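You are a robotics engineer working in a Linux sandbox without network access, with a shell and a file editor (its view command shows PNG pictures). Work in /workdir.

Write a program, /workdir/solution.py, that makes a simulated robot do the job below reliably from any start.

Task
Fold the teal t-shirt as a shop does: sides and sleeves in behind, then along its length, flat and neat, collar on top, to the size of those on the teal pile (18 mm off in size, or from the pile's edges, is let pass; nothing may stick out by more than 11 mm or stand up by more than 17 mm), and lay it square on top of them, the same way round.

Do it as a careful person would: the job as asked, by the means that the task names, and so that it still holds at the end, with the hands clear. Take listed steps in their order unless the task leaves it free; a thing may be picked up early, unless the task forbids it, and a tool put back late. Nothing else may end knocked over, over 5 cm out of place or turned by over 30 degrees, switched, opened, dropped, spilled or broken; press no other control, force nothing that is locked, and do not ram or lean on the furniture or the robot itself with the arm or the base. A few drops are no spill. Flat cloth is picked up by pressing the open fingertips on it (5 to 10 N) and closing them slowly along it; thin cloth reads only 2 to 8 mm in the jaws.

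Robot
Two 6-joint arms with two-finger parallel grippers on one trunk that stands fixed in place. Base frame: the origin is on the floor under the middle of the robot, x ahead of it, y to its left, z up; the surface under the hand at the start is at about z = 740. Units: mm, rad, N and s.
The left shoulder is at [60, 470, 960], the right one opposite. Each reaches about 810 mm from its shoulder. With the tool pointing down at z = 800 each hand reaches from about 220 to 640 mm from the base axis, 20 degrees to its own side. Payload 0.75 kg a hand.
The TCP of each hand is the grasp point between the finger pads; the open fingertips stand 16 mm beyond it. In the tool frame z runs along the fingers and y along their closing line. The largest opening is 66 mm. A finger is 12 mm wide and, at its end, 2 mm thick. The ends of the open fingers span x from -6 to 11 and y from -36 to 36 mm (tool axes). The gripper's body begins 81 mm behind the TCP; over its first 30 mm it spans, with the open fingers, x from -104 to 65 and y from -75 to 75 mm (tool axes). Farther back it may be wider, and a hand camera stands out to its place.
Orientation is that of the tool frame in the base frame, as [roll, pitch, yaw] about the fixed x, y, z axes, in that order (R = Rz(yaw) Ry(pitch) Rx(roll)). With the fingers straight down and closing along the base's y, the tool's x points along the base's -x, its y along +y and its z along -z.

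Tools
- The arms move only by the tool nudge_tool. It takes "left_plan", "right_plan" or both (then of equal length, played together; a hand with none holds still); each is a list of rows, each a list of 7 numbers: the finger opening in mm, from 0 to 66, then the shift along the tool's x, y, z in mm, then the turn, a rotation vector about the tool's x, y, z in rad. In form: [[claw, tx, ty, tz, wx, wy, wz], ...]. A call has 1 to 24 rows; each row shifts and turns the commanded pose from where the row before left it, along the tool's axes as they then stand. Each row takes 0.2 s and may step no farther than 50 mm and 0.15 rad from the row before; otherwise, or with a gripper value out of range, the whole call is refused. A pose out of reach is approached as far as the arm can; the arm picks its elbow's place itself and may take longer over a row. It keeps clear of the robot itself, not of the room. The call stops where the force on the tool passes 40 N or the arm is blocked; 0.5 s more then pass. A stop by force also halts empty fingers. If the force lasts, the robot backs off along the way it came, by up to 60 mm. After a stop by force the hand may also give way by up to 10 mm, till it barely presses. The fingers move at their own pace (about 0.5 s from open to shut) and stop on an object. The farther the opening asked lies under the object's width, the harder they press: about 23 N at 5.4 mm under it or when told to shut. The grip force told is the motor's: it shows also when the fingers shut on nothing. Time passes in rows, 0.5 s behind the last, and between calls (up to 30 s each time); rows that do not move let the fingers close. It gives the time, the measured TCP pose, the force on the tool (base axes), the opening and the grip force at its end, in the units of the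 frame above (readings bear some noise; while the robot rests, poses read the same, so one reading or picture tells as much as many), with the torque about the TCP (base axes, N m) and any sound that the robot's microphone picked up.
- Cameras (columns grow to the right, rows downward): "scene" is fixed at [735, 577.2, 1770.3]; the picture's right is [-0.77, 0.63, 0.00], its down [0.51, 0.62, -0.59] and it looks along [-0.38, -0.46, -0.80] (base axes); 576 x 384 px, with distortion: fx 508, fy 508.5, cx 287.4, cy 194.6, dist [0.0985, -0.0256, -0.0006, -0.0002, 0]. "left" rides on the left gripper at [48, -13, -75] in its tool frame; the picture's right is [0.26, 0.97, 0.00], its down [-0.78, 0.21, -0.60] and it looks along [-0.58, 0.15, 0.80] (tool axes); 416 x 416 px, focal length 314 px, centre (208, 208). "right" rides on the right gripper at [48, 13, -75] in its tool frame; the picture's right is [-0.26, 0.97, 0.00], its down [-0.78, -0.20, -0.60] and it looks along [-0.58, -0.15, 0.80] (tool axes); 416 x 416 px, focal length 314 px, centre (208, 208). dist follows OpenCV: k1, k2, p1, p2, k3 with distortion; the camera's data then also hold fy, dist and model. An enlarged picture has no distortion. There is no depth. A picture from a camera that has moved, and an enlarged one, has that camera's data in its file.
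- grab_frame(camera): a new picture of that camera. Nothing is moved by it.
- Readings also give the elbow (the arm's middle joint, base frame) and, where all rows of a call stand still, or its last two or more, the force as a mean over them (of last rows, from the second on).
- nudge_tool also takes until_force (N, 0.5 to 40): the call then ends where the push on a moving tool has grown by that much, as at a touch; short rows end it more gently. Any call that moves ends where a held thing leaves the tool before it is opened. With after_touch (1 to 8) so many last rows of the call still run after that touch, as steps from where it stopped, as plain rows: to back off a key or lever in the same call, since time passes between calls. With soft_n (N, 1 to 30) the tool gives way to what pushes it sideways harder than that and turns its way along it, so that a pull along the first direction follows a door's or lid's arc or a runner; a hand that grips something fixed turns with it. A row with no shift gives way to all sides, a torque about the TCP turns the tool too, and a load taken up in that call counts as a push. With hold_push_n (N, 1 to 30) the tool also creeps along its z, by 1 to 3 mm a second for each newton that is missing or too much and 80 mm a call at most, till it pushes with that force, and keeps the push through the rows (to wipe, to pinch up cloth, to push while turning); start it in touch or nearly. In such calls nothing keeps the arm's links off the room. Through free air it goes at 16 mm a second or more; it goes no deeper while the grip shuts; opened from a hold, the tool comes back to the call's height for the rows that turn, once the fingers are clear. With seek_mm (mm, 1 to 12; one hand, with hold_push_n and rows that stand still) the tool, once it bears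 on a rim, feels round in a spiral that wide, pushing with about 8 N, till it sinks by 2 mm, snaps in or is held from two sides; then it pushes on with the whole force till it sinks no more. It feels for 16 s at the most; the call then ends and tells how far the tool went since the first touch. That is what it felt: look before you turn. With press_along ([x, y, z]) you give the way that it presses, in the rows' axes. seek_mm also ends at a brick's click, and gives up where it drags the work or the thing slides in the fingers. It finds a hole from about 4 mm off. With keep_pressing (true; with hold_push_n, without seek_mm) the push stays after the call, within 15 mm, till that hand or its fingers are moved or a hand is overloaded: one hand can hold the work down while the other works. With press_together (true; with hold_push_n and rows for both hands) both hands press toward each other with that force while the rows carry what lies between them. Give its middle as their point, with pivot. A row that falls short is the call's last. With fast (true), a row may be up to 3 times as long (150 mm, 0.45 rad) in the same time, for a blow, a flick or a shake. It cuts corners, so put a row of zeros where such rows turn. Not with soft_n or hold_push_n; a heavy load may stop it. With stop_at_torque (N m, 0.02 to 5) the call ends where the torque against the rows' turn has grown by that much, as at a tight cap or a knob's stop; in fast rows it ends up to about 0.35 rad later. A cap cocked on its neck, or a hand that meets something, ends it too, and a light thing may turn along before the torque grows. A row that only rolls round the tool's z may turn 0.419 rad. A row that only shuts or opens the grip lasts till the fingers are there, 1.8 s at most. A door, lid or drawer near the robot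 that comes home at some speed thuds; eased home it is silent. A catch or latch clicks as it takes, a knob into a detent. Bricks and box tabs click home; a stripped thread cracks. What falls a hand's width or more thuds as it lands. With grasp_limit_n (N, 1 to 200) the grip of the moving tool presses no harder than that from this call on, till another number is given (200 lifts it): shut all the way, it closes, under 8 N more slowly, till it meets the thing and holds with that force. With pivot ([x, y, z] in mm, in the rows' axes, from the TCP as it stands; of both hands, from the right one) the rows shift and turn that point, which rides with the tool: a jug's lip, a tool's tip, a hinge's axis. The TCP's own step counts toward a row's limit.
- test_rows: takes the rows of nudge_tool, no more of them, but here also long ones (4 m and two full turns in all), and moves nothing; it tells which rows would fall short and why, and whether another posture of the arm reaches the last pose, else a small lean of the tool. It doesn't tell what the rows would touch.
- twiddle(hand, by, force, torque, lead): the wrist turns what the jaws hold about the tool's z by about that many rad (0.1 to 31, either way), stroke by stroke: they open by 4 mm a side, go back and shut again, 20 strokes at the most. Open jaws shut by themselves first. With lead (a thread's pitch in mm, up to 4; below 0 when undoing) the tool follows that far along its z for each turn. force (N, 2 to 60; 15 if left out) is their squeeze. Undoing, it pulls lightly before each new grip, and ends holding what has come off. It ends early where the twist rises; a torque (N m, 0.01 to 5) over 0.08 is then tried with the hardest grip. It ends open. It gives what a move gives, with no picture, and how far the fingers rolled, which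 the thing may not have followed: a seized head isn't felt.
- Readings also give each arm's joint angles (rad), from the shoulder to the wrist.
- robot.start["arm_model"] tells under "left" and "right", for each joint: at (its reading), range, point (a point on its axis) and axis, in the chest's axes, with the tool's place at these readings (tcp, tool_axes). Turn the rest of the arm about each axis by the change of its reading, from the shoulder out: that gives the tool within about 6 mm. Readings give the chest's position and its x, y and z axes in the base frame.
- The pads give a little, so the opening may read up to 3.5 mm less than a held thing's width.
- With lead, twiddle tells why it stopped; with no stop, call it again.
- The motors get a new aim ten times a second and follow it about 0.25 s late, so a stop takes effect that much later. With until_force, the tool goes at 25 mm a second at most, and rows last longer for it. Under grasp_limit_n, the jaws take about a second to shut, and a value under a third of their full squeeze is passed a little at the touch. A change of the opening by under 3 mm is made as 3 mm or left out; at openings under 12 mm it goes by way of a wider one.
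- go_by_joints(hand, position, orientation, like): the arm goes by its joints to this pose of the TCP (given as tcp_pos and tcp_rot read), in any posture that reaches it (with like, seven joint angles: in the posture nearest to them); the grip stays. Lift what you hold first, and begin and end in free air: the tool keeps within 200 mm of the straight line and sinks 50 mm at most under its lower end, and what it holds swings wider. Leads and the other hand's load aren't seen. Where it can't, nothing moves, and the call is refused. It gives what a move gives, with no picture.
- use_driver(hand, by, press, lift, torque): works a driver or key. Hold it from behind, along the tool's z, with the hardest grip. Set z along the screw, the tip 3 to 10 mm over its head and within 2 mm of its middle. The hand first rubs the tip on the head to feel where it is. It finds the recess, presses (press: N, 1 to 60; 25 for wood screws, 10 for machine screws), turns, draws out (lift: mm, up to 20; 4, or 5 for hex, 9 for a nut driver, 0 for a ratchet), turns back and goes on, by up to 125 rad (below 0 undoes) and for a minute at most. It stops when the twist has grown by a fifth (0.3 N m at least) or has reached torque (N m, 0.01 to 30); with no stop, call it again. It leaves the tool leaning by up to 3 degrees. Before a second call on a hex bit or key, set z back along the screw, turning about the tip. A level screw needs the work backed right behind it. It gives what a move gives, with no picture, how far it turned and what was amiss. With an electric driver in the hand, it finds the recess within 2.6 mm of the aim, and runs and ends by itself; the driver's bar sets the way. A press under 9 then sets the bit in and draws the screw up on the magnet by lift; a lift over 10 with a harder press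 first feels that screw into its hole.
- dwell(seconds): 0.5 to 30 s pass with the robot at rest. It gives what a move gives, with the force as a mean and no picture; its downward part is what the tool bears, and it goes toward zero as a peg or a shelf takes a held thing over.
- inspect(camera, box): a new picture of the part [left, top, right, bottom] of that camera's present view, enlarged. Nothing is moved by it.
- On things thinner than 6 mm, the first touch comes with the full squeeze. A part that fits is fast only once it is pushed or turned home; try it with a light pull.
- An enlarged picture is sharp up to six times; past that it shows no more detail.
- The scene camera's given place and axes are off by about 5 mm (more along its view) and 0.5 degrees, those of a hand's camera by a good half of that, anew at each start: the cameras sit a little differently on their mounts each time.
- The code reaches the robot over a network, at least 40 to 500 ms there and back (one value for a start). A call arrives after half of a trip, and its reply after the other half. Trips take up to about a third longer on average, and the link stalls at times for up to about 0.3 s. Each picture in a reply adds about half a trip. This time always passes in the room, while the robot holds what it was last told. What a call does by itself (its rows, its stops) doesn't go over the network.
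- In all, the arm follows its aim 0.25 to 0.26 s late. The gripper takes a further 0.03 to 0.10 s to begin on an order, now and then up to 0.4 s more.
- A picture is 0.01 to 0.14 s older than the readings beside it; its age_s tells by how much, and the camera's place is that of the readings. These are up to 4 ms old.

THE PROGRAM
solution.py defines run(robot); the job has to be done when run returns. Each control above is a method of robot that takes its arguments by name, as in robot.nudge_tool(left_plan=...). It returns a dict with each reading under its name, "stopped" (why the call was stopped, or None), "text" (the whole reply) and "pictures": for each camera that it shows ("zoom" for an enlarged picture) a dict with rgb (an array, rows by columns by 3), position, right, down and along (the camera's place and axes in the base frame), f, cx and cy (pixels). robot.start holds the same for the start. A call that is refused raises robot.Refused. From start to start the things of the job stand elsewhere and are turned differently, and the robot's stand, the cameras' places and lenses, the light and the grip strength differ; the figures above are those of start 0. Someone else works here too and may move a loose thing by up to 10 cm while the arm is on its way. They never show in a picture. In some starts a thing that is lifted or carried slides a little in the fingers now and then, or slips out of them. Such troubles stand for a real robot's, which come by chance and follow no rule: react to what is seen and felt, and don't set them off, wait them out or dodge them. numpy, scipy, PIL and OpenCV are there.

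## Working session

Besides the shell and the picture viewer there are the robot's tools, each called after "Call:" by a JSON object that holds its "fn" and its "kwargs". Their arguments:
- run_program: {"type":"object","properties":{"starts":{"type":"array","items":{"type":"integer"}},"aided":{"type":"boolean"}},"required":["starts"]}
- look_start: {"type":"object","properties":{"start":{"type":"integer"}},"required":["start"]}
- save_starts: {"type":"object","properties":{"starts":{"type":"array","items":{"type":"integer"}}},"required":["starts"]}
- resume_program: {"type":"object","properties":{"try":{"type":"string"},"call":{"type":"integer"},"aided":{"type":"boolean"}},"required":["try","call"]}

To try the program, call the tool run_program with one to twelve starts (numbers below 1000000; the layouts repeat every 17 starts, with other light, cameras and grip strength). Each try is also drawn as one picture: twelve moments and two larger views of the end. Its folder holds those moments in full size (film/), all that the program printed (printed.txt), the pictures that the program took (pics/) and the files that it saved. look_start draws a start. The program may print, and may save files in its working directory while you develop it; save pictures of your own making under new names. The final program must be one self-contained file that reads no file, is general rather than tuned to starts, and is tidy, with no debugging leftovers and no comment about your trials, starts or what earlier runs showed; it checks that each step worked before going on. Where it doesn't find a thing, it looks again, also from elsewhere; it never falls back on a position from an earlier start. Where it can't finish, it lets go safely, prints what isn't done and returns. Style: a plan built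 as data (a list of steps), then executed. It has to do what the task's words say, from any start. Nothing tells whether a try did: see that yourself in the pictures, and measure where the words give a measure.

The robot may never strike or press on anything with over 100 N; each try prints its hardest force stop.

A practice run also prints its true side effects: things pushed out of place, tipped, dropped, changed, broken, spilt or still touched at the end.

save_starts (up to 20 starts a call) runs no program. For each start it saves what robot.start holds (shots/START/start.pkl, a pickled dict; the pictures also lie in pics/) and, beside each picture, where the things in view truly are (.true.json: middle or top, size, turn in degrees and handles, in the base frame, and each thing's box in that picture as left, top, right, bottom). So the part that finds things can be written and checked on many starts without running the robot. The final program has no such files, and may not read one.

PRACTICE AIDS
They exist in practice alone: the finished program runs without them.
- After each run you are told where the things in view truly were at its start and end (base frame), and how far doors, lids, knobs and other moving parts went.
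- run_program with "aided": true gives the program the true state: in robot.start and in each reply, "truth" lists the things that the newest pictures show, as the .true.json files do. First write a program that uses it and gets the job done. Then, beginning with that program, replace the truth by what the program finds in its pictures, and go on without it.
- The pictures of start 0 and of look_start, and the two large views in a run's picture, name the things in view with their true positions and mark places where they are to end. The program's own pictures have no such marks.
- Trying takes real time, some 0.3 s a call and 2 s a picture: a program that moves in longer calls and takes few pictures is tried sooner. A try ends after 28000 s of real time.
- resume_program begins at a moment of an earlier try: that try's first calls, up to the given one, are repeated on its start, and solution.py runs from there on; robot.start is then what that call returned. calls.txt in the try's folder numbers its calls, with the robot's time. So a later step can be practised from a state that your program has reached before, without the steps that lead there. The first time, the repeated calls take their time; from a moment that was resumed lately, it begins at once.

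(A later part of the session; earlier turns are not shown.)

```bash
cd /workdir; cat d3/c.py
```

```text
# ---------------------------------------------------------------- moving

CLOSING = (1, 1, 1, 0.7, 0.35, 0)
PLAY = np.array([9, 9, 9, 0.04, 0.04, 0.04])


def twist(a, b):
    return 20 * Rotation.from_matrix(axes(a).T @ axes(a + (b - a) / 20)).magnitude()


def row(a, b, gap):
    rot = axes(a)
    return [float(v) for v in (gap, *(rot.T @ (b - a)[:3]), *Rotation.from_matrix(rot.T @ axes(b)).as_rotvec())]


def rows_needed(legs, step, angle):
    return 1 + int(max(max(np.linalg.norm((b - a)[:3]) / step, twist(a, b) / angle) for a, b in legs.values()))


def path(*stations):
    """Turns a list of poses for both hands into a list for each hand."""
    return {h: [station[h] for station in stations] for h in stations[0]}


class Arms:
    """Moves the hands along true poses in the base frame, and looks through their cameras."""

    def __init__(self, robot):
        self.robot, self.reading, self.calibration = robot, robot.start, Calibration()
        self.command = {h: self.read(h) for h in HANDS}
        self.gap = dict.fromkeys(HANDS, OPEN)

    def read(self, hand):
        rot = Rotation.from_euler('xyz', self.reading[hand + '_tcp_rot']).as_matrix()
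        return pose_of(hand, np.array(self.reading[hand + '_tcp_pos'], float), rot)

    def where(self, hand):
        return with_offsets(hand, self.read(hand), self.calibration.offsets(hand))

    def aim(self, hand, rise=0.):
        return with_offsets(hand, self.command[hand], self.calibration.offsets(hand)) + shift(rise=rise)

    def command_for(self, hand, q):
        return with_offsets(hand, within_reach(hand, q), -self.calibration.offsets(hand))

    def held(self, hand):
        """How thick the cloth in a hand is."""
        gap = self.reading[hand + '_finger_gap']
        return gap if self.gap[hand] == 0 and gap < 22 else 0.

    def holds(self, hand, least=1.):
        return self.held(hand) > least

    def catch_up(self, hand):
        """Where a row falls short, the robot's command stays behind the one that is kept here."""
        lag = self.read(hand) - self.command[hand]
        lag[5] = wrap(lag[5])
        self.command[hand] += lag - np.clip(lag, -PLAY, PLAY)

    def view(self, hand):
        view = View(hand, self.robot.grab_frame(camera=hand)['pictures'][hand], self.read(hand))
        self.calibration.correct([view])
        self.catch_up(hand)
        keep_view(view)  # DEV
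        return view

    def look(self, **poses):
        self.move(gaps=dict.fromkeys(poses, OPEN), **poses)
        return [self.view(h) for h in poses]

    def in_rows(self, steps):
        """The steps from the present command on, those that are too long for one row in parts."""
        before, parts = self.command, []
        for step in steps:
            count = rows_needed({h: (before[h], q) for h, (q, _) in step.items()}, 49, 0.142)
            parts += [{h: (before[h] + (q - before[h]) * k / count, gap) for h, (q, gap) in step.items()}
                      for k in range(1, count + 1)]
            before = {h: q for h, (q, _) in step.items()}
        return parts

    def play(self, tracks, push=None):
        """Plays equally long lists of (commanded pose, gap), one for each hand named; with push, pressing down."""
        steps, shortfalls = [dict(zip(tracks, step)) for step in zip(*tracks.values())], 0
        while steps:
            steps, call = self.in_rows(steps), {}
            for hand in tracks:
                poses = [self.command[hand]] + [step[hand][0] for step in steps[:24]]
                call[hand + '_plan'] = [row(a, b, step[hand][1]) for a, b, step in zip(poses, poses[1:], steps)]
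            if push:
                down = unit(sum(axes(self.command[h]).T @ -UP for h in tracks))
                call.update(hold_push_n=push, press_along=[float(v) for v in down])
            try:
                self.reading = self.robot.nudge_tool(**call)
            except self.robot.Refused as refusal:
                raise Trouble(f'a move was refused: {refusal}')
            short = dict(re.findall(r'(left|right) hand out of reach.*?row (\d+)', self.reading['text']))
            done = min([24, len(steps), *map(int, short.values())])
            for hand, (q, gap) in steps[done - 1].items():
                self.command[hand], self.gap[hand] = q.copy(), gap
            note_move(self, tracks, 60 * len(short))  # DEV
            if self.reading['stopped']:
                self.command.update({h: self.read(h) for h in tracks})
                raise Trouble(self.reading['stopped'])
            for hand in short:
                self.catch_up(hand)
            shortfalls += bool(short)
            expect(shortfalls < 6, 'a hand fell short of its aim')
            steps = steps[done + (bool(short) and len(steps) > done + 1):]

    def move(self, step=45., gaps=None, rest=0, push=None, **paths):
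        """Takes the hands together through lists of poses; the fingers go to gaps as they set off."""
        gaps = {h: (gaps or {}).get(h, self.gap[h]) for h in paths}
        paths = {h: [self.aim(h)] + list(np.atleast_2d(p)) for h, p in paths.items()}
        tracks = {h: [] for h in paths}
        for leg in range(len(next(iter(paths.values()))) - 1):
            ends = {h: (p[leg], p[leg + 1]) for h, p in paths.items()}
            count = rows_needed(ends, step, 0.125)
            for hand, (a, b) in ends.items():
                tracks[hand] += [(self.command_for(hand, a + (b - a) * k / count), gaps[hand]) for k in range(1, count + 1)]
        self.play({h: track + track[-1:] * rest for h, track in tracks.items()}, push)

    def carry(self, step=45., rest=0, **paths):
        """A move in which the hands that are shut must keep their cloth."""
        self.move(step, rest=rest, **paths)
        expect(all(self.holds(h) for h in HANDS if self.gap[h] == 0), 'the cloth slipped out of a hand')

    def lags(self, **goals):
        """What the soft joints leave between the hands and their goals."""
        return {h: pose(np.clip((self.aim(h) - self.where(h))[:3], -30, 30)) for h in goals}

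    def settle(self, **goals):
        self.move(**{h: goals[h] + lag for h, lag in self.lags(**goals).items()})

    def pinch(self, width, push, **poses):
        """Presses the open fingertips on the cloth under the poses and closes them along it."""
        wanted = poses  # DEV
        poses = {h: q - shift(3.5 * way(azimuth(h, q)) + 5.5 * q[3:5]) for h, q in poses.items()}
        self.move(gaps=dict.fromkeys(poses, width), **{h: [q + shift(rise=75), q + shift(rise=18)] for h, q in poses.items()})
        if max(np.linalg.norm((q - self.where(h))[:3]) for h, q in poses.items()) > 42:
            self.settle(**{h: q + shift(rise=18) for h, q in poses.items()})
        goals = {h: self.command[h] + pose(np.clip((q - self.where(h))[:3] + 3 * UP, [-20, -20, -38], 20)) for h, q in poses.items()}
        try:
            self.play({h: [(goal, width * share) for share in CLOSING] for h, goal in goals.items()}, push)
            shut = all(self.reading[h + '_finger_gap'] < 22 for h in poses)
        except Trouble:
            shut = False
        if not shut:
            log('   RECLOSE')  # DEV
            self.play({h: [(self.command[h] - shift(rise=8), 0.)] * 3 for h in poses})
        for hand in poses:
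            self.command[hand][2] = self.read(hand)[2] - 10
            log('   pinch miss', hand, (fingertips(self.where(hand)) - fingertips(wanted[hand])).round(1), 'gap', self.reading[hand + '_finger_gap'])  # DEV

    def grasp(self, width, poses, deeper, push=7., least=2.3):
        """Pinches, and again a little deeper with each hand that has got too little."""
        expect(all(q is not None for q in poses.values()), 'the cloth lies out of reach')
        for _ in range(3):
            self.pinch(width, push, **poses)
            poses = {h: q + shift(deeper[h]) for h, q in poses.items() if not self.holds(h, least)}
            if not poses:
                return
        expect(all(self.holds(h) for h in poses), 'the fingers did not get the cloth')

    def release(self, hands, gap, wipe=(0., 0.), rise=130.):
        """Opens the fingers while they wipe that way, then lifts them off the cloth."""
        try:
            ends = {h: self.command_for(h, self.aim(h) + shift(wipe)) - self.command[h] for h in hands}
            self.play({h: [(self.command[h] + ends[h] * gone, gap * share)
                           for gone, share in ((.25, .35), (.6, .7), (.9, 1), (1, 1))] for h in hands})
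        except Trouble as trouble:
            print('while letting go:', trouble)
        self.move(gaps=dict.fromkeys(hands, gap), **{h: [self.aim(h, 40), self.aim(h, rise)] for h in hands})


class Pair:
    """Both hands with cloth between them, placed as one; the heading is the way from the right hand to the left."""

    def __init__(self, arms):
        self.start = {h: arms.where(h) for h in HANDS}
        left, right = (fingertips(self.start[h])[:2] for h in HANDS)
        self.middle, self.span = (left + right) / 2, np.linalg.norm(left - right)
        self.heading = np.pi / 2 + wrap(angle_of(left - right) - np.pi / 2)
        log('PAIR', self.middle.round(1), round(self.span, 1), round(self.heading, 3))  # DEV

    def __call__(self, middle, heading, height, forward=0., inward=(0., 0.), keep=0., slack=0.):
        """The fingers lean forward and inward by so much, and keep this share of the slant that they pinched with."""
        line, poses = way(heading), {}
        for (hand, side), toward in zip(SIDE.items(), inward):
            start = self.start[hand]
            square = np.pi * np.round((start[5] - self.heading) / np.pi)
            yaw = heading + square + keep * (start[5] - self.heading - square)
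            lean = -forward * across(line) - side * toward * line + keep * spin(start[3:5], heading - self.heading)
            poses[hand] = fingers_at(hand, middle + side * line * (self.span - slack) / 2, height, yaw, lean)
        return poses
```

```bash
cd /workdir; cat d3/b.py d3/d.py; cat mk.sh
```

```text
# ---------------------------------------------------------------- seeing

CELL = 2.
CORNER = np.array([100., -900.])
MAP_SHAPE = (420, 760)
FINGER_OUTLINES = ([(0, 95), (126, 92), (126, 156), (0, 382)], [(308, 141), (416, 204), (416, 416), (328, 416), (285, 190)])
TABLE_TINT = np.array([0.35, -0.4])
EMBLEM_RADIUS = 42.


def place_of(cells):
    return CORNER + CELL * np.asarray(cells, float)


MAP = place_of(np.moveaxis(np.indices(MAP_SHAPE), 0, -1)).astype(np.float32)


def disc(radius):
    size = 2 * int(round(radius / CELL)) + 1
    return cv2.getStructuringElement(cv2.MORPH_ELLIPSE, (size, size))


def grown(mask, radius):
    return cv2.dilate(mask.astype(np.uint8), disc(radius)) > 0


def shrunk(mask, radius):
    return cv2.erode(mask.astype(np.uint8), disc(radius), borderValue=0) > 0


def blurred(image, sigma, mask=None):
    if mask is None:
        return cv2.GaussianBlur(image.astype(np.float32), (0, 0), sigma)
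    return blurred(image * mask, sigma) / (blurred(mask, sigma) + 1e-4)


class View:
    """A picture of a hand's camera, with its colours as red and blue against green, and its light."""

    def __init__(self, hand, picture, q):
        self.hand, self.joints, self.read_tcp = hand, joints(hand, q), q[:3]
        self.eye = np.array(picture['position'], float)
        self.rot = np.column_stack([picture[k] for k in ('right', 'down', 'along')]).astype(float)
        self.mount = axes(q).T @ (self.eye - q[:3]), axes(q).T @ self.rot
        self.focal, self.centre = float(picture['f']), np.array([picture['cx'], picture['cy']], float) - 0.5
        self.rgb = np.asarray(picture['rgb'])  # DEV
        clear = np.ones(picture['rgb'].shape[:2], np.uint8)
        for outline in FINGER_OUTLINES:
            cv2.fillPoly(clear, [np.array(outline, np.int32)], 0)
        self.clear = clear if hand == 'left' else clear[:, ::-1].copy()
        logs = np.log(blurred(np.asarray(picture['rgb']), 0.7) + 4)
        self.colours = np.dstack([logs[..., 0] - logs[..., 1], logs[..., 2] - logs[..., 1], logs[..., 1]])
        brown = (self.clear > 0) & (np.abs(self.colours[..., :2] - TABLE_TINT).max(2) < 0.17) & (logs[..., 1] > 3.9)
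        if brown.mean() > 0.08:
            self.colours[..., :2] -= (np.median(self.colours[brown, :2], axis=0) - TABLE_TINT).astype(np.float32)

    def pixels(self, xy, height=0.):
        d = (xy - self.eye[:2]).astype(np.float32) @ self.rot[:2].astype(np.float32)
        d += ((TABLE + height - self.eye[2]) * self.rot[2]).astype(np.float32)
        return np.where(d[..., 2:] > 1, d[..., :2] / np.maximum(d[..., 2:], 1) * self.focal + self.centre, -9).astype(np.float32)

    def rays(self, xy):
        pixels = self.pixels(xy)
        return np.column_stack([(pixels - self.centre) / self.focal, np.ones(len(pixels))])

    def from_above(self, height=0.):
        """Red, blue and light as maps of the plane at that height, and where the maps are filled."""
        pixels = self.pixels(MAP, height)
        colours = cv2.remap(self.colours, pixels, None, cv2.INTER_LINEAR, borderMode=cv2.BORDER_REPLICATE)
        steep = np.linalg.norm(MAP - self.eye[:2].astype(np.float32), axis=2) < 1.5 * (self.eye[2] - TABLE - height)
        return (*cv2.split(colours), (cv2.remap(self.clear, pixels, None, cv2.INTER_NEAREST) > 0) & steep)

    def rise(self, line, height):
        """How far cloth stands above that height along a line, seen from the side against the wall."""
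        pixels = np.array([self.pixels(line, height + rise) for rise in range(90)])
        red = cv2.remap(self.colours, pixels, None, cv2.INTER_LINEAR)[..., 0]
        cloth = ndimage.binary_opening(red < np.median(red[-20:]) - 0.11, np.ones((3, 9)))
        labels = ndimage.label(ndimage.binary_closing(cloth, np.ones((7, 1))))[0]
        return np.nonzero(np.isin(labels, labels[:15][labels[:15] > 0]))[0].max(initial=0)


def is_table(red, blue):
    return (np.abs(red - TABLE_TINT[0]) < 0.13) & (np.abs(blue - TABLE_TINT[1]) < 0.2)


def is_card(red, blue, light):
    return (red < -0.05) & (blue > -0.06) & (light > 4.2)


def is_teal(red, blue):
    return (red < 0.05) & (blue < -0.1 - 0.4 * np.maximum(red + 0.15, 0)) & (blue > -0.6)


def marks_of(view):
    """Scratches on the table and creases in flat card as a map, and the cells where they stand out."""
    red, blue, light, seen = view.from_above()
    fine = light - 3.2 - cv2.medianBlur(np.clip(light * 100 - 320, 0, 255).astype(np.uint8), 11).astype(np.float32) / 100
    marks = np.zeros(MAP_SHAPE, np.float32)
    for flat, sign in ((is_table(red, blue), 1), (is_card(red, blue, light), -1)):
        flat = shrunk(grown(flat & seen, 4), 12)
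        if flat.sum() > 500:
            relief = (fine - blurred(fine, 5, flat)) * sign
            marks += np.clip(relief / (1.48 * np.median(np.abs(relief[flat]))) - 1, 0, 7) * flat
    strength = cv2.cornerMinEigenVal(marks, 5)
    cells = np.argwhere((strength == cv2.dilate(strength, disc(14))) & (strength > 0.15))
    return marks, cells[np.argsort(-strength[tuple(cells.T)])[:50]], seen


def matches(a, b, reach, half=12):
    """Pairs of places on the maps of two views that show the same marks."""
    span, found = half + int(reach / CELL), []
    wide_a, wide_b = np.pad(a[0], span), np.pad(b[0], span)
    for i, j in a[1][b[2][tuple(a[1].T)]]:
        patch = wide_a[i + span - half:i + span + half + 1, j + span - half:j + span + half + 1]
        window = wide_b[i:i + 2 * span + 1, j:j + 2 * span + 1]
        energy = cv2.boxFilter(window ** 2, -1, patch.shape, normalize=False)[half:-half, half:-half]
        score = cv2.matchTemplate(window, patch, cv2.TM_CCORR) / np.sqrt((energy + 20) * ((patch ** 2).sum() + 20))
        u, v = np.unravel_index(score.argmax(), score.shape)
        if score[u, v] > 0.5 and 0 < min(u, v) and max(u, v) < len(score) - 1:
            peak = [(s[0] - s[2]) / (2 * (s[0] - 2 * s[1] + s[2]) - 1e-9) for s in (score[u - 1:u + 2, v], score[u, v - 1:v + 2])]
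            found.append([i, j, i + u + peak[0] + half - span, j + v + peak[1] + half - span])
    found = np.array(found, np.float32).reshape(-1, 2, 2)
    if len(found) >= 5:
        fit, good = cv2.estimateAffine2D(found[:, 0].copy(), found[:, 1].copy(), ransacReprojThreshold=2.2)
        if fit is not None and good.sum() >= 5 and np.abs(fit[:, :2] - np.eye(2)).max() < 0.25:
            return place_of(found[good[:, 0] > 0])
    return found[:0]


class Calibration:
    """Each arm's joint offsets and camera mount, found from marks that several views have in common."""
    SPREAD = np.array([*np.radians([1., .6, .6, 3., 2., 2., .3, .3, .3]), 2., 2., 2.])

    def __init__(self):
        self.values = np.zeros((2, 12))

    def offsets(self, hand):
        return (self.values[HANDS.index(hand)] * self.SPREAD)[:6]

    def cameras(self, views, values):
        own = values[[HANDS.index(v.hand) for v in views]] * self.SPREAD
        tcp, rot = tool_at(np.array([SHOULDER[v.hand] for v in views]), np.array([v.joints for v in views]) + own[:, :6])
        eye = tcp + np.einsum('nij,nj->ni', rot, np.array([v.mount[0] for v in views]) + own[:, 9:])
        return tcp, eye, rot @ turn(own[:, 6:9]) @ np.array([v.mount[1] for v in views])

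    def correct(self, views):
        for view, _, eye, rot in zip(views, *self.cameras(views, self.values)):
            view.eye, view.rot = eye, rot

    def fit(self, views, reach):
        """Refines the values and returns, for each hand, how many marks agree with them."""
        marks, owners, rays = [marks_of(v) for v in views], [], []
        for a in range(len(views)):
            for b in range(a):
                found = matches(marks[a], marks[b], reach)
                owners += [(a, b)] * len(found)
                rays += list(zip(views[a].rays(found[:, 0]), views[b].rays(found[:, 1])))
        if not owners:
            return dict.fromkeys(HANDS, 0)
        owners, rays, read = np.array(owners), np.array(rays), np.array([v.read_tcp for v in views])

        def misfit(values, loose):
            tcp, eye, rot = self.cameras(views, values.reshape(2, 12))
            ray, eye = np.einsum('nkij,nkj->nki', rot[owners], rays), eye[owners]
            hit = eye[..., :2] + ray[..., :2] * (TABLE + 0.5 - eye[..., 2:]) / ray[..., 2:]
            gap = hit[:, 0] - hit[:, 1]
            gap = gap / np.sqrt(1 + np.linalg.norm(gap, axis=1, keepdims=True) / loose) / loose ** 0.5
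            return np.concatenate([gap.ravel(), values, (tcp - read).ravel() / 15])

        for loose in (6., 1.):
            result = optimize.least_squares(misfit, self.values.ravel(), args=(loose,), loss='soft_l1', max_nfev=12)
            self.values = result.x.reshape(2, 12)
        self.correct(views)
        agree = np.linalg.norm(result.fun[:2 * len(owners)].reshape(-1, 2), axis=1) < 1.3
        log('  calib', len(owners), agree.sum(), np.degrees(self.offsets('left')).round(1), np.degrees(self.offsets('right')).round(1))  # DEV
        return {h: int(np.isin(owners[agree], [k for k, v in enumerate(views) if v.hand == h]).any(1).sum()) for h in HANDS}


class Map:
    """What several views show of the plane at one height, each place taken from the steepest view."""

    def __init__(self, views, height=0.):
        self.red, self.blue, self.light, weights = (np.zeros(MAP_SHAPE, np.float32) for _ in range(4))
        for view in views:
            *layers, seen = view.from_above(height)
            off = np.linalg.norm(MAP - view.eye[:2].astype(np.float32), axis=2)
            weight = seen / (off + 0.35 * (view.eye[2] - TABLE))
            better = weight > weights
            for ours, new in zip((self.red, self.blue, self.light, weights), (*layers, weight)):
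                ours[better] = new[better]
        teal = grown(shrunk((weights > 0) & is_teal(self.red, self.blue) & (self.light < 5.45), 4), 4)
        self.cloth = ndimage.binary_fill_holes(shrunk(grown(teal, 6), 6))

    def rims(self):
        """A band along the edges of flat card, which a pinch would catch with the cloth."""
        card, table = is_card(self.red, self.blue, self.light), is_table(self.red, self.blue)
        return grown(shrunk(card, 6), 24) & grown(shrunk(table, 4), 22)

    def pieces(self, without=False, least=4000.):
        """The separate pieces of teal cloth, the largest first."""
        count, labels, stats, _ = cv2.connectedComponentsWithStats((self.cloth & ~np.asarray(without)).astype(np.uint8))
        order = sorted(range(1, count), key=lambda k: -stats[k, 4])
        masks = [labels == k for k in order if stats[k, 4] * CELL ** 2 > least]
        return [Shape(mask, self.red) for mask in masks if np.median(self.red[mask]) < -0.12]


class Shape:
    """A piece of cloth as the map shows it."""

    def __init__(self, mask, red):
        self.mask, self.points = mask, MAP[mask].astype(float)
        self.ink = shrunk(mask, 6) & (red > np.median(red[mask]) + 0.11)
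        self.middle, self.area = self.points.mean(0), mask.sum() * CELL ** 2
        contours = cv2.findContours(mask.astype(np.uint8), cv2.RETR_EXTERNAL, cv2.CHAIN_APPROX_NONE)[0]
        self.outline = place_of(max(contours, key=len)[:, 0, ::-1])

    def tip(self, toward):
        """Where the cloth reaches farthest that way, and the way that it points there."""
        reach = self.outline @ unit(toward)
        tip = self.outline[reach > reach.max() - 3].mean(0)
        tip = self.outline[np.linalg.norm(self.outline - tip, axis=1).argmin()]
        return tip, unit(tip - self.points[np.linalg.norm(self.points - tip, axis=1) < 45].mean(0))

    def span(self, origin, along, breadth=1e4):
        """From where to where the cloth lies on a line, or in a band round it."""
        offsets = self.points - origin
        lengths = (offsets @ along)[np.abs(offsets @ across(along)) < breadth]
        expect(len(lengths) > 20, 'the cloth does not lie where it was laid')
        return np.percentile(lengths, [0.2, 99.8])

    def edges(self, origin, along, stations):
        """How far the right and the left edge lie to the left of a line, at these lengths along it."""
        return np.array([self.span(origin + along * length, across(along), 4) for length in stations]).T

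    def axis(self, origin, along, stations, weights=(0.5, 0.5)):
        """The line that runs with the edges: half way between them, or with other weights nearer to one."""
        for _ in range(3):
            slope, offset = np.polyfit(stations, np.array(weights) @ self.edges(origin, along, stations), 1)
            origin, along = origin + across(along) * offset, way(angle_of(along) + np.arctan(slope))
        return origin, along

    def box(self, near_angle):
        """The least box round the cloth: its place and turn, and its size."""
        middle, size, degrees = cv2.minAreaRect(self.outline.astype(np.float32))
        quarters = np.round((near_angle - np.radians(degrees)) / (np.pi / 2))
        return np.array([*middle, np.radians(degrees) + quarters * np.pi / 2]), np.array(size[::-1] if quarters % 2 else size)

    def emblem(self):
        """The middle of the round print on the chest, or None if it does not show."""
        stamp = disc(EMBLEM_RADIUS).astype(np.float32)
        share = cv2.filter2D(self.ink.astype(np.float32), -1, stamp / stamp.sum())
        return MAP[share > share.max() - 0.04].mean(0).astype(float) if share.max() > 0.55 else None


# ---------------------------------------------------------------- sliding the pile

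PILE_HALF = np.array([121., 107.])
PILE_TOP, PILE_GYRATION = 41., 88.


def footprint(place, margin):
    """The map's cells under the pile when it has this place (x, y, turn)."""
    return (np.abs(spin(MAP - place[:2], -place[2])) < PILE_HALF + margin).all(2)


def beyond(v):
    return np.maximum(v, 0)


def grid(*ranges):
    return np.stack(np.meshgrid(*ranges, indexing='ij'), -1).reshape(-1, len(ranges))


def fit_pile(cloth, near, turns, margin):
    """The place at which the pile's tapering shape lies best along the cloth's outline, and how well: 1 if all round."""
    offsets = CELL * (np.moveaxis(np.indices((191, 191)), 0, -1) - 95.)
    window = np.ix_(*(np.flatnonzero(np.abs(line - at_) < 320) for line, at_ in ((MAP[:, 0, 0], near[0]), (MAP[0, :, 1], near[1]))))
    scores = []
    for angle in turns:
        along, aside = np.moveaxis(spin(offsets, 0.025 - angle), -1, 0)
        out = np.maximum(np.abs(along) - PILE_HALF[0] + 7, np.abs(aside) - PILE_HALF[1] + 9 - 0.055 * along) - margin
        inner, outer = (np.abs(out - side) < 8 for side in (-8, 8))
        stamp = inner / inner.sum() - outer / outer.sum()
        scores.append(cv2.filter2D(cloth[window].astype(np.float32), -1, stamp, borderType=cv2.BORDER_CONSTANT))
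    weights = beyond(np.array(scores) - np.max(scores) + 0.06)
    weights /= weights.sum()
    return np.array([*np.einsum('kij,ijn->n', weights, MAP[window]), weights.sum((1, 2)) @ turns]), np.max(scores)


class Push:
    """The arcs that take the pile from places to others when the right fingertips push on one of its faces."""

    def __init__(self, start, end, fence):
        start, end = np.broadcast_arrays(np.atleast_2d(start), np.atleast_2d(end))
        change = end - start
        turned = change[:, 2]
        self.travel = np.hypot(change[:, 0], change[:, 1]) / np.sinc(turned / 2 / np.pi) + 1e-6
        heading = np.arctan2(change[:, 1], change[:, 0]) - turned / 2 - start[:, 2]
        face = np.round(heading / (np.pi / 2)).astype(int)
        skew, depth, breadth = heading - face * np.pi / 2, PILE_HALF[face % 2], PILE_HALF[1 - face % 2]
        ideal_spot = (-turned / self.travel * PILE_GYRATION ** 2 - depth * np.sin(skew)) / np.cos(skew)
        spot = np.clip(ideal_spot, 52 - breadth, breadth - 52)
        share = np.linspace(0, 1, 13)[:, None]
        chord = self.travel * share * np.sinc(turned * share / 2 / np.pi)
        course = start[:, 2] + heading + turned * share / 2
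        self.places = start + np.stack([chord * np.cos(course), chord * np.sin(course), turned * share], -1)
        self.facing = self.places[..., 2] + face * np.pi / 2
        self.tips = self.places[..., :2] + spin(np.stack([-depth - 6, spot], -1), self.facing)
        slip = self.travel * (0.25 * np.abs(skew) + beyond(np.abs(skew) - 0.15))
        self.cost = (0.02 * self.travel + 1.5 * slip + 60 * beyond(np.abs(skew) - 0.35) + 8 * (spot / 60) ** 2
                     + 0.8 * beyond(np.abs(ideal_spot - spot) - 12) + 2 * self.clash(*fence))

    def clash(self, post, outward):
        """By how much the hand leaves its reach, or it or the pile meets the trunk or crosses the fence."""
        ahead = np.stack([np.cos(self.facing), np.sin(self.facing)], -1)
        wrist = np.linalg.norm(self.tips - 50 * ahead - SHOULDER['right'][:2], axis=-1)
        hand = (beyond(wrist - 595) + beyond(260 - wrist) + beyond((self.tips - post) @ outward + 25)
                + beyond(TRUNK_FRONT + 105 + 55 * beyond(ahead[..., 0]) - self.tips[..., 0]))
        corners = self.places[:, :, None, :2] + spin(PILE_HALF * grid((1, -1), (1, -1)), self.places[..., 2:])
        pile = (beyond(TRUNK_FRONT + 45 - corners[..., 0]) + beyond((corners - post) @ outward)).max(2)
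        return hand.max(0) + beyond(pile - pile[0]).max(0)


def off_goal(places, goal, weights):
    change = np.atleast_2d(places) - goal
    return np.linalg.norm(np.column_stack([spin(change[:, :2], -goal[2]), change[:, 2]]) * weights, axis=1)


def next_push(place, goal, weights, fence):
    """The best push: to a place near the goal, or to one from which a second push gets there."""
    near = goal + grid(np.arange(-24, 25, 4), np.arange(-24, 25, 4), np.arange(-.25, .26, .025))
    via = grid(np.arange(320, 581, 10), np.arange(-760, -160, 20), np.arange(-.9, .91, .06))
    second = Push(via, goal, fence)
    costs = np.append(0.5 * Push(place, near, fence).cost + 1.5 * off_goal(near, goal, weights),
                      0.3 * Push(place, via, fence).cost + 0.5 * second.cost + 0.015 * second.travel + 14)
    return Push(place, np.vstack([near, via])[costs.argmin()], fence), costs.min()


def push_pile(arms, push):
    """Pushes the bottom shirt along, stretch by stretch, with the open fingertips gliding on the table."""
    facing, tips = push.facing[:, 0], push.tips[:, 0]
    ahead = azimuth('right', tips[6])
    yaw = facing - facing[6] + ahead + wrap(facing[6] - ahead)

    def pushing(k, back=0., height=3.):
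        return fingers_at('right', tips[k] - back * way(facing[k]), height, yaw[k], 0.3 * way(facing[k]))

    if max(abs(yaw[k] - azimuth('right', pushing(k, 40)[:3] - WRIST * axes(pushing(k, 40))[:, 2])) for k in (0, 6, 12)) > 2.8:
        yaw -= np.pi * np.sign(yaw[6] - ahead)
    stations = range(0, 13, 1 if push.travel[0] > 240 else 2 if push.travel[0] > 120 else 4)
    try:
        arms.move(gaps={'right': OPEN}, right=[pushing(0, 55, 170), pushing(0, 42, 22)], left=[parked('left')] * 2)
        arms.settle(right=pushing(0, 40, 6))
        level = arms.aim('right')[2] - pushing(0, 40)[2]
        for stretch in np.array_split(stations, 1 + int(push.travel[0] / 130)) + [[12]]:
            lag = arms.lags(right=None)['right'][:2] * (0.7 if len(stretch) > 1 else 1)
            poses = [pushing(k) + shift(lag, level) for k in stretch]
            try:
                arms.move(30, push=3., right=poses)
            except Trouble:
                arms.move(20, right=[q + shift(rise=6) for q in poses])
    except Trouble as trouble:
        print('while sliding the pile:', trouble)
    arms.command['right'][2] = arms.read('right')[2] - 3
    back = -way(facing[-1])
    arms.move(right=[arms.aim('right', 12) + shift(30 * back), arms.aim('right', 150) + shift(45 * back)])
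#!/bin/bash
cd /workdir; cat "$@" > solution.py; python3 -m py_compile solution.py && date
```

```bash
cd /workdir; cat sim/w4.py; ls; ls tries 2>/dev/null | tail -30; nproc
```

```text
from twin import *
import traceback
def job(n):
    L=P.ORDER[n]; d=f'/workdir/runs/tw_start{L}'; os.system(f'rm -rf {d}; mkdir -p {d}'); os.chdir(d)
    P.V.update(P.variant(n)); P.COUNT.clear()
    c=Cloth(lb=13); c.x[:,0]+=290; r=Twin(c,HOME.get(L,HOME[0])); r.start['truth']=[]; j=P.Job(r); j.pile=r.pile.copy(); P.log('layout',L,P.V); j.rims=np.zeros(P.MAP_SHAPE,bool)
    j.rims[:,(P.MAP[0,:,1]>322)&(P.MAP[0,:,1]<354)]=n%2==0
    def pushed(arms,push):
        r.pushing=True; c.box=None; old=r.pile.copy(); PUSH(arms,push); r.pile=push.places[-1,0]+r.rng.normal(0,1,3)*[5,5,.03]; r.pushing=False
        if j.on_pile: c.x[:,:2]=r.pile[:2]+P.spin(c.x[:,:2]-old[:2],r.pile[2]-old[2])
        if r.pile[1]>-320: c.box=(np.array([*r.pile[:2],0]),np.array([122,107,41.]),12,r.pile[2])
    P.push_pile=pushed
    j.overview(name='m4')
    def go(steps):
        for name,step in steps:
            P.log('STEP',name)
            try: step(j); r.out.append(f'{step.__name__} {r.t:.0f}')
            except P.Trouble as e: r.out.append(f'TROUBLE {name} {e}'); return
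            except Exception as e: r.out.append(traceback.format_exc()[-700:]); return
    go(P.PLAN[4:]); go(P.START_OVER+P.PLAN[:4])
    if n in (1,4): go(P.PLAN[4:5]); go(P.START_OVER+P.PLAN[:2])
    print(n,L,'\n'.join(r.out),flush=True)
PUSH=P.push_pile
pmap(job,[int(v) for v in sys.argv[1].split(',')])
__pycache__
b.sh
d2
d3
dev
endp.py
errs.py
fg.py
fl.py
g.py
gaps.py
gp.py
hang.py
ld.py
m3.sh
mk.sh
mock.py
mont.py
neck.py
pics
pk.py
pushes.py
r.py
rg.py
runs
shots
sim
solution.py
sq.py
start0
sv.py
t_fit.py
tk.py
2
```

```bash
cd /workdir; grep -n "HOME" sim/twin.py | head; cat sim/twin.py | head -150; ls runs | tail -30; grep -h PACKET runs/024*/log.txt | head -70
```

```text
80:HOME={2:(415,-638,-.42),0:(518,-534,-.14),1:(455,-520,.55),3:(415,-638,-.42),4:(391,-682,.52),5:(423,-674,-.23),6:(375,-698,.3),7:(401,-412,-.25),9:(509,-528,-.1),11:(449,-387,-.42),13:(455,-571,-.35),15:(532,-600,.5),16:(495,-508,.54)}
"""mock robot with the surrogate cloth, rendered cameras and clearance checks"""
import sys,os; sys.path[:0]=['/workdir','/workdir/sim']
from cl import *
import solution as P, pickle
np.set_printoptions(suppress=True,precision=2,linewidth=200)
Z=np.array([0,0,740.]); FL=np.diag([-1.,1,-1])
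def parts(h,gap):
    s=-1 if h=='left' else 1; g=gap/2
    d=dict(tips=[(x,y*(g+3),16) for x in(-6,11) for y in(-1,1)],fing=[(x*k,y*(g+3+19*k),16-76*k) for x in(-15,15) for y in(-1,1) for k in (.25,.5,1)],rail=[(x,y*max(55,g+42),z) for x in(-20,20) for y in(-1,0,1) for z in(-81,-111)],
      brk=[(x,y*35,z) for x in (-104,-60) for y in(-1,0,1) for z in(-81,-111)],cam=[(x,13*s+y*22,z) for x,z in((65,-70),(75,-100),(40,-65)) for y in(-1,1)],wrist=[(x*35,y*35,z) for x in(-1,1) for y in(-1,1) for z in(-150,-200)])
    return np.vstack(list(d.values())).astype(float),sum([[k]*len(v) for k,v in d.items()],[])
class Twin:
    class Refused(Exception): pass
    def __init__(s,cloth,pile,seed=0):
        s.start=pickle.load(open('/workdir/shots/0/start.pkl','rb')); s.c=cloth; s.pile=np.array(pile,float); s.t=0; s.seen=set(); s.j={}; s.out=[]; s.rng=np.random.default_rng(seed)
        s.p={h:(np.array(s.start[h+'_tcp_pos'],float),Rot.from_euler('xyz',s.start[h+'_tcp_rot']).as_matrix()) for h in P.HANDS}; s.g={'left':66,'right':66}; s.floor={h:0 for h in P.HANDS}
    def say(s,key,*a):
        key=(key,int(s.t/6))
        if key not in s.seen: s.seen.add(key); s.out.append(' '.join(map(str,('  t',round(s.t),*key[0],*a))))
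    def real(s,h):
        p,R=s.p[h]; low=(p+16*R[:,2])[2]-740; return p+[0,0,max(0,2-low)],R
    def reading(s):
        r={'time_s':round(s.t,1),'stopped':None,'text':'','pictures':{}}
        for h in s.p:
            p,R=s.real(h); r[h+'_tcp_pos']=list(p); r[h+'_tcp_rot']=list(Rot.from_matrix(R).as_euler('xyz')); r[h+'_ft_force']=[0,0,0]; r[h+'_finger_gap']=max((2.7 if len(s.c.grips[h]['idx'])<5 else 6.5) if h in s.c.grips else 0,s.g[h])
        return r
    def tip(s,h): p,R=s.real(h); return p+16*R[:,2]-Z,R@FL
    def check(s):
        pts={}
        for h in s.p:
            p,R=s.real(h); q=P.pose_of(h,p,R); j=P.joints(h,q); L,names=parts(h,s.g[h]); X=pts[h]=p+L@R.T
            if j is None or j[2]<0.3 or j[1]>1.2217 or abs(j[5])>3.05 or j[4]>2.19 or abs(j[3])>3.05: s.say(('UNREACH',h),q.round(2),None if j is None else j.round(2))
            elif h in s.j and np.abs(j-s.j[h]).max()>0.5: s.say(('JUMP',h),q.round(2),s.j[h].round(2),j.round(2))
            if j is not None: s.j[h]=j
            d=np.hypot(np.maximum(X[:,0]-170,0),np.maximum(X[:,2]-830,0))
            if d.min()<12: s.say(('BEAM',h,names[d.argmin()]),round(d.min()),q.round(2))
            k=16+X[16:,2].argmin()
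            if X[k,2]<750: s.say(('TABLE',h,names[k]),round(X[k,2]),q.round(2))
            loc=P.spin(X[:,:2]-s.pile[:2],-s.pile[2]); ins=(np.abs(loc)<[125,110]).all(1)&(X[:,2]<785)
            if ins.any() and not s.pushing: s.say(('PILE',h,names[np.flatnonzero(ins)[0]]),q.round(2))
        D=np.linalg.norm(pts['left'][:,None]-pts['right'],axis=2)
        if D.min()<35: i,k=np.unravel_index(D.argmin(),D.shape); s.say(('HANDS',names[i],names[k]),round(D.min()))
    pushing=False
    def nudge_tool(s,left_plan=None,right_plan=None,**kw):
        plans={h:p for h,p in (('left',left_plan),('right',right_plan)) if p is not None}; n=len(next(iter(plans.values()))); c=s.c; w0=dict(s.g); assert 1<=n<=24
        for k in range(n):
            for h,pl in plans.items():
                r=pl[k]; assert len(pl)==n and np.linalg.norm(r[1:4])<=50 and np.linalg.norm(r[4:])<=0.15 and 0<=r[0]<=66,r
                p,R=s.p[h]; s.p[h]=(p+R@r[1:4],R@Rot.from_rotvec(r[4:]).as_matrix()); s.g[h]=r[0]
                if r[0]>14 and h in c.grips: c.drop(h,sec=.3)
            s.t+=.2; s.check()
            if c.grips and 'hold_push_n' not in kw: c.go(.2,**{h:s.tip(h) for h in c.grips})
        if 'hold_push_n' in kw and all(pl[-1][0]==0 for pl in plans.values()):
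            s.t+=5
            for h in plans:
                p,R=s.tip(h); e=s.rng.normal(0,s.noise,2)
                try: c.grab(h,p[:2]+e,R,w0[h],1 if w0[h]<46 else 2); c.grips[h]['p']=np.array([*p[:2],c.grips[h]['p'][2]])
                except Exception as e: s.say(('EMPTY',h),p)
            c.go(.3)
        elif c.grips or s.had: c.go(.4)
        s.had=bool(c.grips); s.t+=.7; return s.reading()
    had=False; noise=0.
    def render(s,eye,C,f,size):
        im=np.full((size[1],size[0],3),(150,105,70),'u1'); x=s.c.x+Z; T=s.c.T
        def px(X): d=(X-eye)@C; return np.round((d[:,:2]/np.maximum(d[:,2:],5)*f+np.array(size)/2-.5)*16).astype('i4')
        B=s.pile[:2]+P.spin(np.array([[1,1],[1,-1],[-1,-1],[-1,1]])*[119.,105],s.pile[2]); V=np.array([[*b,z] for z in (750,776) for b in B])
        if (((V-eye)@C)[:,2]>50).all(): cv2.fillConvexPoly(im,cv2.convexHull(px(V)),(70,135,110),cv2.LINE_AA,4)
        N=np.cross(x[T[:,1]]-x[T[:,0]],x[T[:,2]]-x[T[:,0]]); N/=np.linalg.norm(N,axis=1)[:,None]; U=px(x); M=x[T].mean(1); near=((M-eye)*N).sum(1)
        for k in np.argsort(M[:,2]):
            cv2.fillConvexPoly(im,U[T[k]],tuple(float(v) for v in (np.array([80,150,120.]) if near[k]<0 else np.array([85,140,118.]))*(.5+.55*abs(N[k]@[.3,.3,.9]))),cv2.LINE_8,4)
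            if np.linalg.norm(s.c.P[T[k]].mean(0)-[310,0])<42 and near[k]<0: cv2.fillConvexPoly(im,U[T[k]],(240,230,170),cv2.LINE_8,4)
        return im
    def truth(s): return [dict(name='teal t-shirt',centre=[0,0,0],own_corners=[list(s.c.pt(p)+Z) for p in ((0,175),(0,-175),(358,-272),(358,272))],neck=list(s.c.pt((465,0))+Z),top_z=round(s.c.x[:,2].max()+740))]
    def inspect(s,camera,box):
        s.c.snap('',35,215,size=300,scale=.55); return {'pictures':{'zoom':{'rgb':s.c.frames[-1][...,::-1]}},'truth':s.truth()}
    def grab_frame(s,camera):
        if camera=='scene': return {'truth':s.truth(),'pictures':{'scene':{'rgb':np.zeros((384,576,3),'u1')}}}
        p,R=s.real(camera); c,A=P.CAMERA[camera]; u,_,v=np.linalg.svd(A); C=R@u@v; s.t+=.3
        return {'pictures':{camera:dict(rgb=s.render(p+R@c,C,314.5,(416,416)),position=p+R@c,right=C[:,0],down=C[:,1],along=C[:,2],f=314.5,cx=208,cy=208)}}
HOME={2:(415,-638,-.42),0:(518,-534,-.14),1:(455,-520,.55),3:(415,-638,-.42),4:(391,-682,.52),5:(423,-674,-.23),6:(375,-698,.3),7:(401,-412,-.25),9:(509,-528,-.1),11:(449,-387,-.42),13:(455,-571,-.35),15:(532,-600,.5),16:(495,-508,.54)}
023_start44
023_start45
023_start46
023_start48
023_start50
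024_start51
024_start52
024_start53
024_start54
024_start56
024_start58
024_start59
024_start61
024_start62
024_start63
024_start65
024_start67
tw_start0
tw_start1
tw_start11
tw_start13
tw_start15
tw_start16
tw_start2
tw_start3
tw_start4
tw_start5
tw_start6
tw_start7
tw_start9
PACKET g1 [ 378.5  -240.66    0.35] len [-122.  119.] edges [ -95. -101. -107. -109. -113. -117. -123.] [ 90.  95. 100. 102. 106. 109. 108.] emblem [-40.  -7.]
PACKET g2 [ 378.5  -240.66    0.35] len [-123.  118.] edges [ -97. -102. -107. -109. -113. -117. -120.] [ 90.  95. 100. 101.  99. 105. 104.] emblem [-40.  -8.]
PACKET g3 [ 378.5  -240.66    0.35] len [-125.  117.] edges [ -99. -105. -110. -113. -117. -120. -122.] [ 91.  96. 100. 102. 103. 103. 103.] emblem [-42.  -8.]
PACKET g4 [ 378.5  -240.66    0.35] len [-127.  117.] edges [-106. -110. -113. -114. -112. -119. -124.] [86. 89. 94. 91. 89. 89. 89.] emblem [-43. -15.]
PACKET g5 [ 378.5  -240.66    0.35] len [-126.  116.] edges [-106. -112. -116. -119. -118. -123. -124.] [87. 89. 94. 93. 91. 90. 89.] emblem [-41. -15.]
PACKET g1 [ 391.05 -244.91    0.27] len [-116.  128.] edges [ -88.  -93. -101. -105. -111. -120. -121.] [ 90.  93. 101. 110. 115. 119. 116.] emblem [-27.  -7.]
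PACKET g2 [ 391.05 -244.91    0.27] len [-117.  129.] edges [ -94. -101. -109. -113. -116. -124. -119.] [ 88.  88.  90.  92.  92. 106.  97.] emblem [-29. -14.]
PACKET g3 [ 391.05 -244.91    0.27] len [-119.  128.] edges [ -95. -106. -114. -120. -123. -130. -127.] [ 87.  88.  94. 100. 106. 109. 101.] emblem [-30. -16.]
PACKET g4 [ 391.05 -244.91    0.27] len [-128.  118.] edges [ -88.  -97. -103. -107. -111. -118. -111.] [ 97. 101. 108. 114. 118. 121. 112.] emblem [-40.  -4.]
PACKET g5 [ 391.05 -244.91    0.27] len [-124.  118.] edges [ -86.  -95. -103. -106. -111. -118. -113.] [ 99. 100. 108. 115. 119. 121. 111.] emblem [-34.  -3.]
PACKET g1 [ 385.47 -252.31    0.26] len [-121.  123.] edges [ -88.  -94. -104. -110. -111. -118. -104.] [ 98. 106. 113. 121. 129. 129. 124.] emblem [-33.  20.]
PACKET g2 [ 385.47 -252.31    0.26] len [-122.  121.] edges [ -87.  -94. -104. -110. -108. -117. -104.] [100. 106. 111. 118. 124. 125. 120.] emblem [-34.  19.]
PACKET g1 [ 388.85 -240.66    0.21] len [-123.  125.] edges [ -93.  -97. -103. -106. -108. -111. -116.] [ 95. 106. 111. 115. 113. 113. 110.] emblem [-31.  -2.]
PACKET g2 [ 388.85 -240.66    0.21] len [-121.  126.] edges [ -95.  -99. -103. -107. -108. -109. -111.] [ 96. 107. 110. 110. 103. 105.  96.] emblem [-31.  -4.]
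PACKET g3 [ 388.85 -240.66    0.21] len [-119.  131.] edges [-101. -103. -110. -111. -106. -105. -107.] [100. 111. 114. 115. 109. 109. 108.] emblem [-30.  -6.]
PACKET g4 [ 388.85 -240.66    0.21] len [-119.  132.] edges [-101. -103. -110. -111. -106. -107. -109.] [100. 111. 114. 115. 107. 109. 108.] emblem [-29.  -6.]
PACKET g5 [ 388.85 -240.66    0.21] len [-119.  133.] edges [-101. -105. -111. -112. -107. -107. -109.] [ 99. 110. 113. 115. 108. 109. 108.] emblem [-28.  -8.]
PACKET g1 [ 380.22 -256.41    0.23] len [-122.  122.] edges [ -89.  -93. -100. -105. -109. -112. -114.] [ 91. 104. 109. 113. 129. 122. 119.] emblem [-31.  -5.]
PACKET g2 [ 380.22 -256.41    0.23] len [-121.  122.] edges [ -90.  -95. -102. -107. -111. -113. -112.] [ 90. 101. 106. 108. 102. 118. 109.] emblem [-31.  -8.]
PACKET g3 [ 380.22 -256.41    0.23] len [-122.  129.] edges [ -94. -103. -110. -116. -120. -120. -117.] [ 95. 107. 109. 110. 112. 114. 106.] emblem [-44. -11.]
PACKET g4 [ 380.22 -256.41    0.23] len [-129.  128.] edges [-104. -113. -118. -123. -120. -129. -113.] [88. 99. 98. 97. 97. 96. 96.] emblem [-50. -20.]
PACKET g5 [ 380.22 -256.41    0.23] len [-128.  129.] edges [-104. -113. -120. -125. -124. -127. -117.] [ 88. 100. 100.  99.  97. 100.  96.] emblem [-46. -20.]
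PACKET g1 [ 377.31 -251.86    0.24] len [-123.  121.] edges [ -89.  -99. -104. -107. -113. -118. -111.] [102. 111. 118. 125. 135. 143. 139.] emblem [-34.  -4.]
PACKET g2 [ 377.31 -251.86    0.24] len [-129.  117.] edges [-108. -116. -121. -124. -131. -141. -123.] [ 88.  97. 103. 105. 109. 120. 106.] emblem [-39. -22.]
PACKET g3 [ 377.31 -251.86    0.24] len [-130.  118.] edges [-108. -116. -121. -124. -129. -139. -121.] [ 90.  98. 103. 106. 112. 121. 110.] emblem [-39. -22.]
PACKET g4 [ 377.31 -251.86    0.24] len [-131.  116.] edges [-102. -109. -113. -116. -121. -131. -108.] [ 99. 105. 112. 115. 120. 132. 110.] emblem [-41. -14.]
PACKET g5 [ 377.31 -251.86    0.24] len [-130.  117.] edges [-102. -110. -114. -117. -121. -129. -109.] [ 99. 105. 111. 115. 121. 131. 110.] emblem [-39. -14.]
PACKET g1 [ 388.85 -240.52    0.35] len [-128.  117.] edges [ -91. -102. -110. -114. -118. -120. -119.] [102. 107. 112. 118. 130. 132. 127.] emblem [-40.  -7.]
PACKET g2 [ 388.85 -240.52    0.35] len [-128.  116.] edges [ -91. -102. -109. -113. -116. -116. -115.] [104. 108. 112. 116. 125. 131. 128.] emblem [-40.  -7.]
PACKET g3 [ 388.85 -240.52    0.35] len [-120.  130.] edges [-102. -110. -113. -115. -119. -124. -124.] [ 93. 105. 112. 117. 114. 116. 114.] emblem [-41. -20.]
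PACKET g4 [ 388.85 -240.52    0.35] len [-130.  131.] edges [-102. -110. -115. -117. -119. -123. -104.] [105. 113. 121. 120. 120. 120. 107.] emblem [-56. -14.]
PACKET g5 [ 388.85 -240.52    0.35] len [-127.  131.] edges [-103. -111. -115. -117. -120. -128. -110.] [100. 109. 117. 118. 115. 116. 109.] emblem [-51. -18.]
PACKET g1 [ 392.29 -253.64    0.33] len [-122.  123.] edges [ -91.  -97. -103. -106. -111. -113. -115.] [ 90.  99. 104. 105. 104. 101. 102.] emblem [-35.  -2.]
PACKET g2 [ 392.29 -253.64    0.33] len [-122.  124.] edges [ -88.  -97. -101. -103. -102. -111. -106.] [ 93. 100. 103. 102. 100. 101.  99.] emblem [-34.  -1.]
PACKET g3 [ 392.29 -253.64    0.33] len [-131.  116.] edges [ -97. -103. -108. -109. -112. -113. -105.] [ 92. 101. 102. 102. 100. 101.  99.] emblem [-45.  -4.]
PACKET g4 [ 392.29 -253.64    0.33] len [-132.  115.] edges [ -99. -105. -111. -114. -112. -118. -105.] [ 91. 100. 101. 100.  96.  98.  95.] emblem [-46.  -6.]
PACKET g5 [ 392.29 -253.64    0.33] len [-130.  118.] edges [ -97. -101. -109. -112. -111. -116. -110.] [ 91. 100. 102. 100.  97.  99.  94.] emblem [-41.  -6.]
PACKET g1 [ 385.58 -245.87    0.31] len [-122.  122.] edges [ -94. -103. -107. -112. -118. -128. -118.] [104. 109. 112. 117. 126. 129. 140.] emblem [-36.  -5.]
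PACKET g2 [ 385.58 -245.87    0.31] len [-122.  124.] edges [ -94. -105. -109. -114. -116. -129. -116.] [102. 108. 111. 114. 123. 122. 130.] emblem [-36.  -7.]
```

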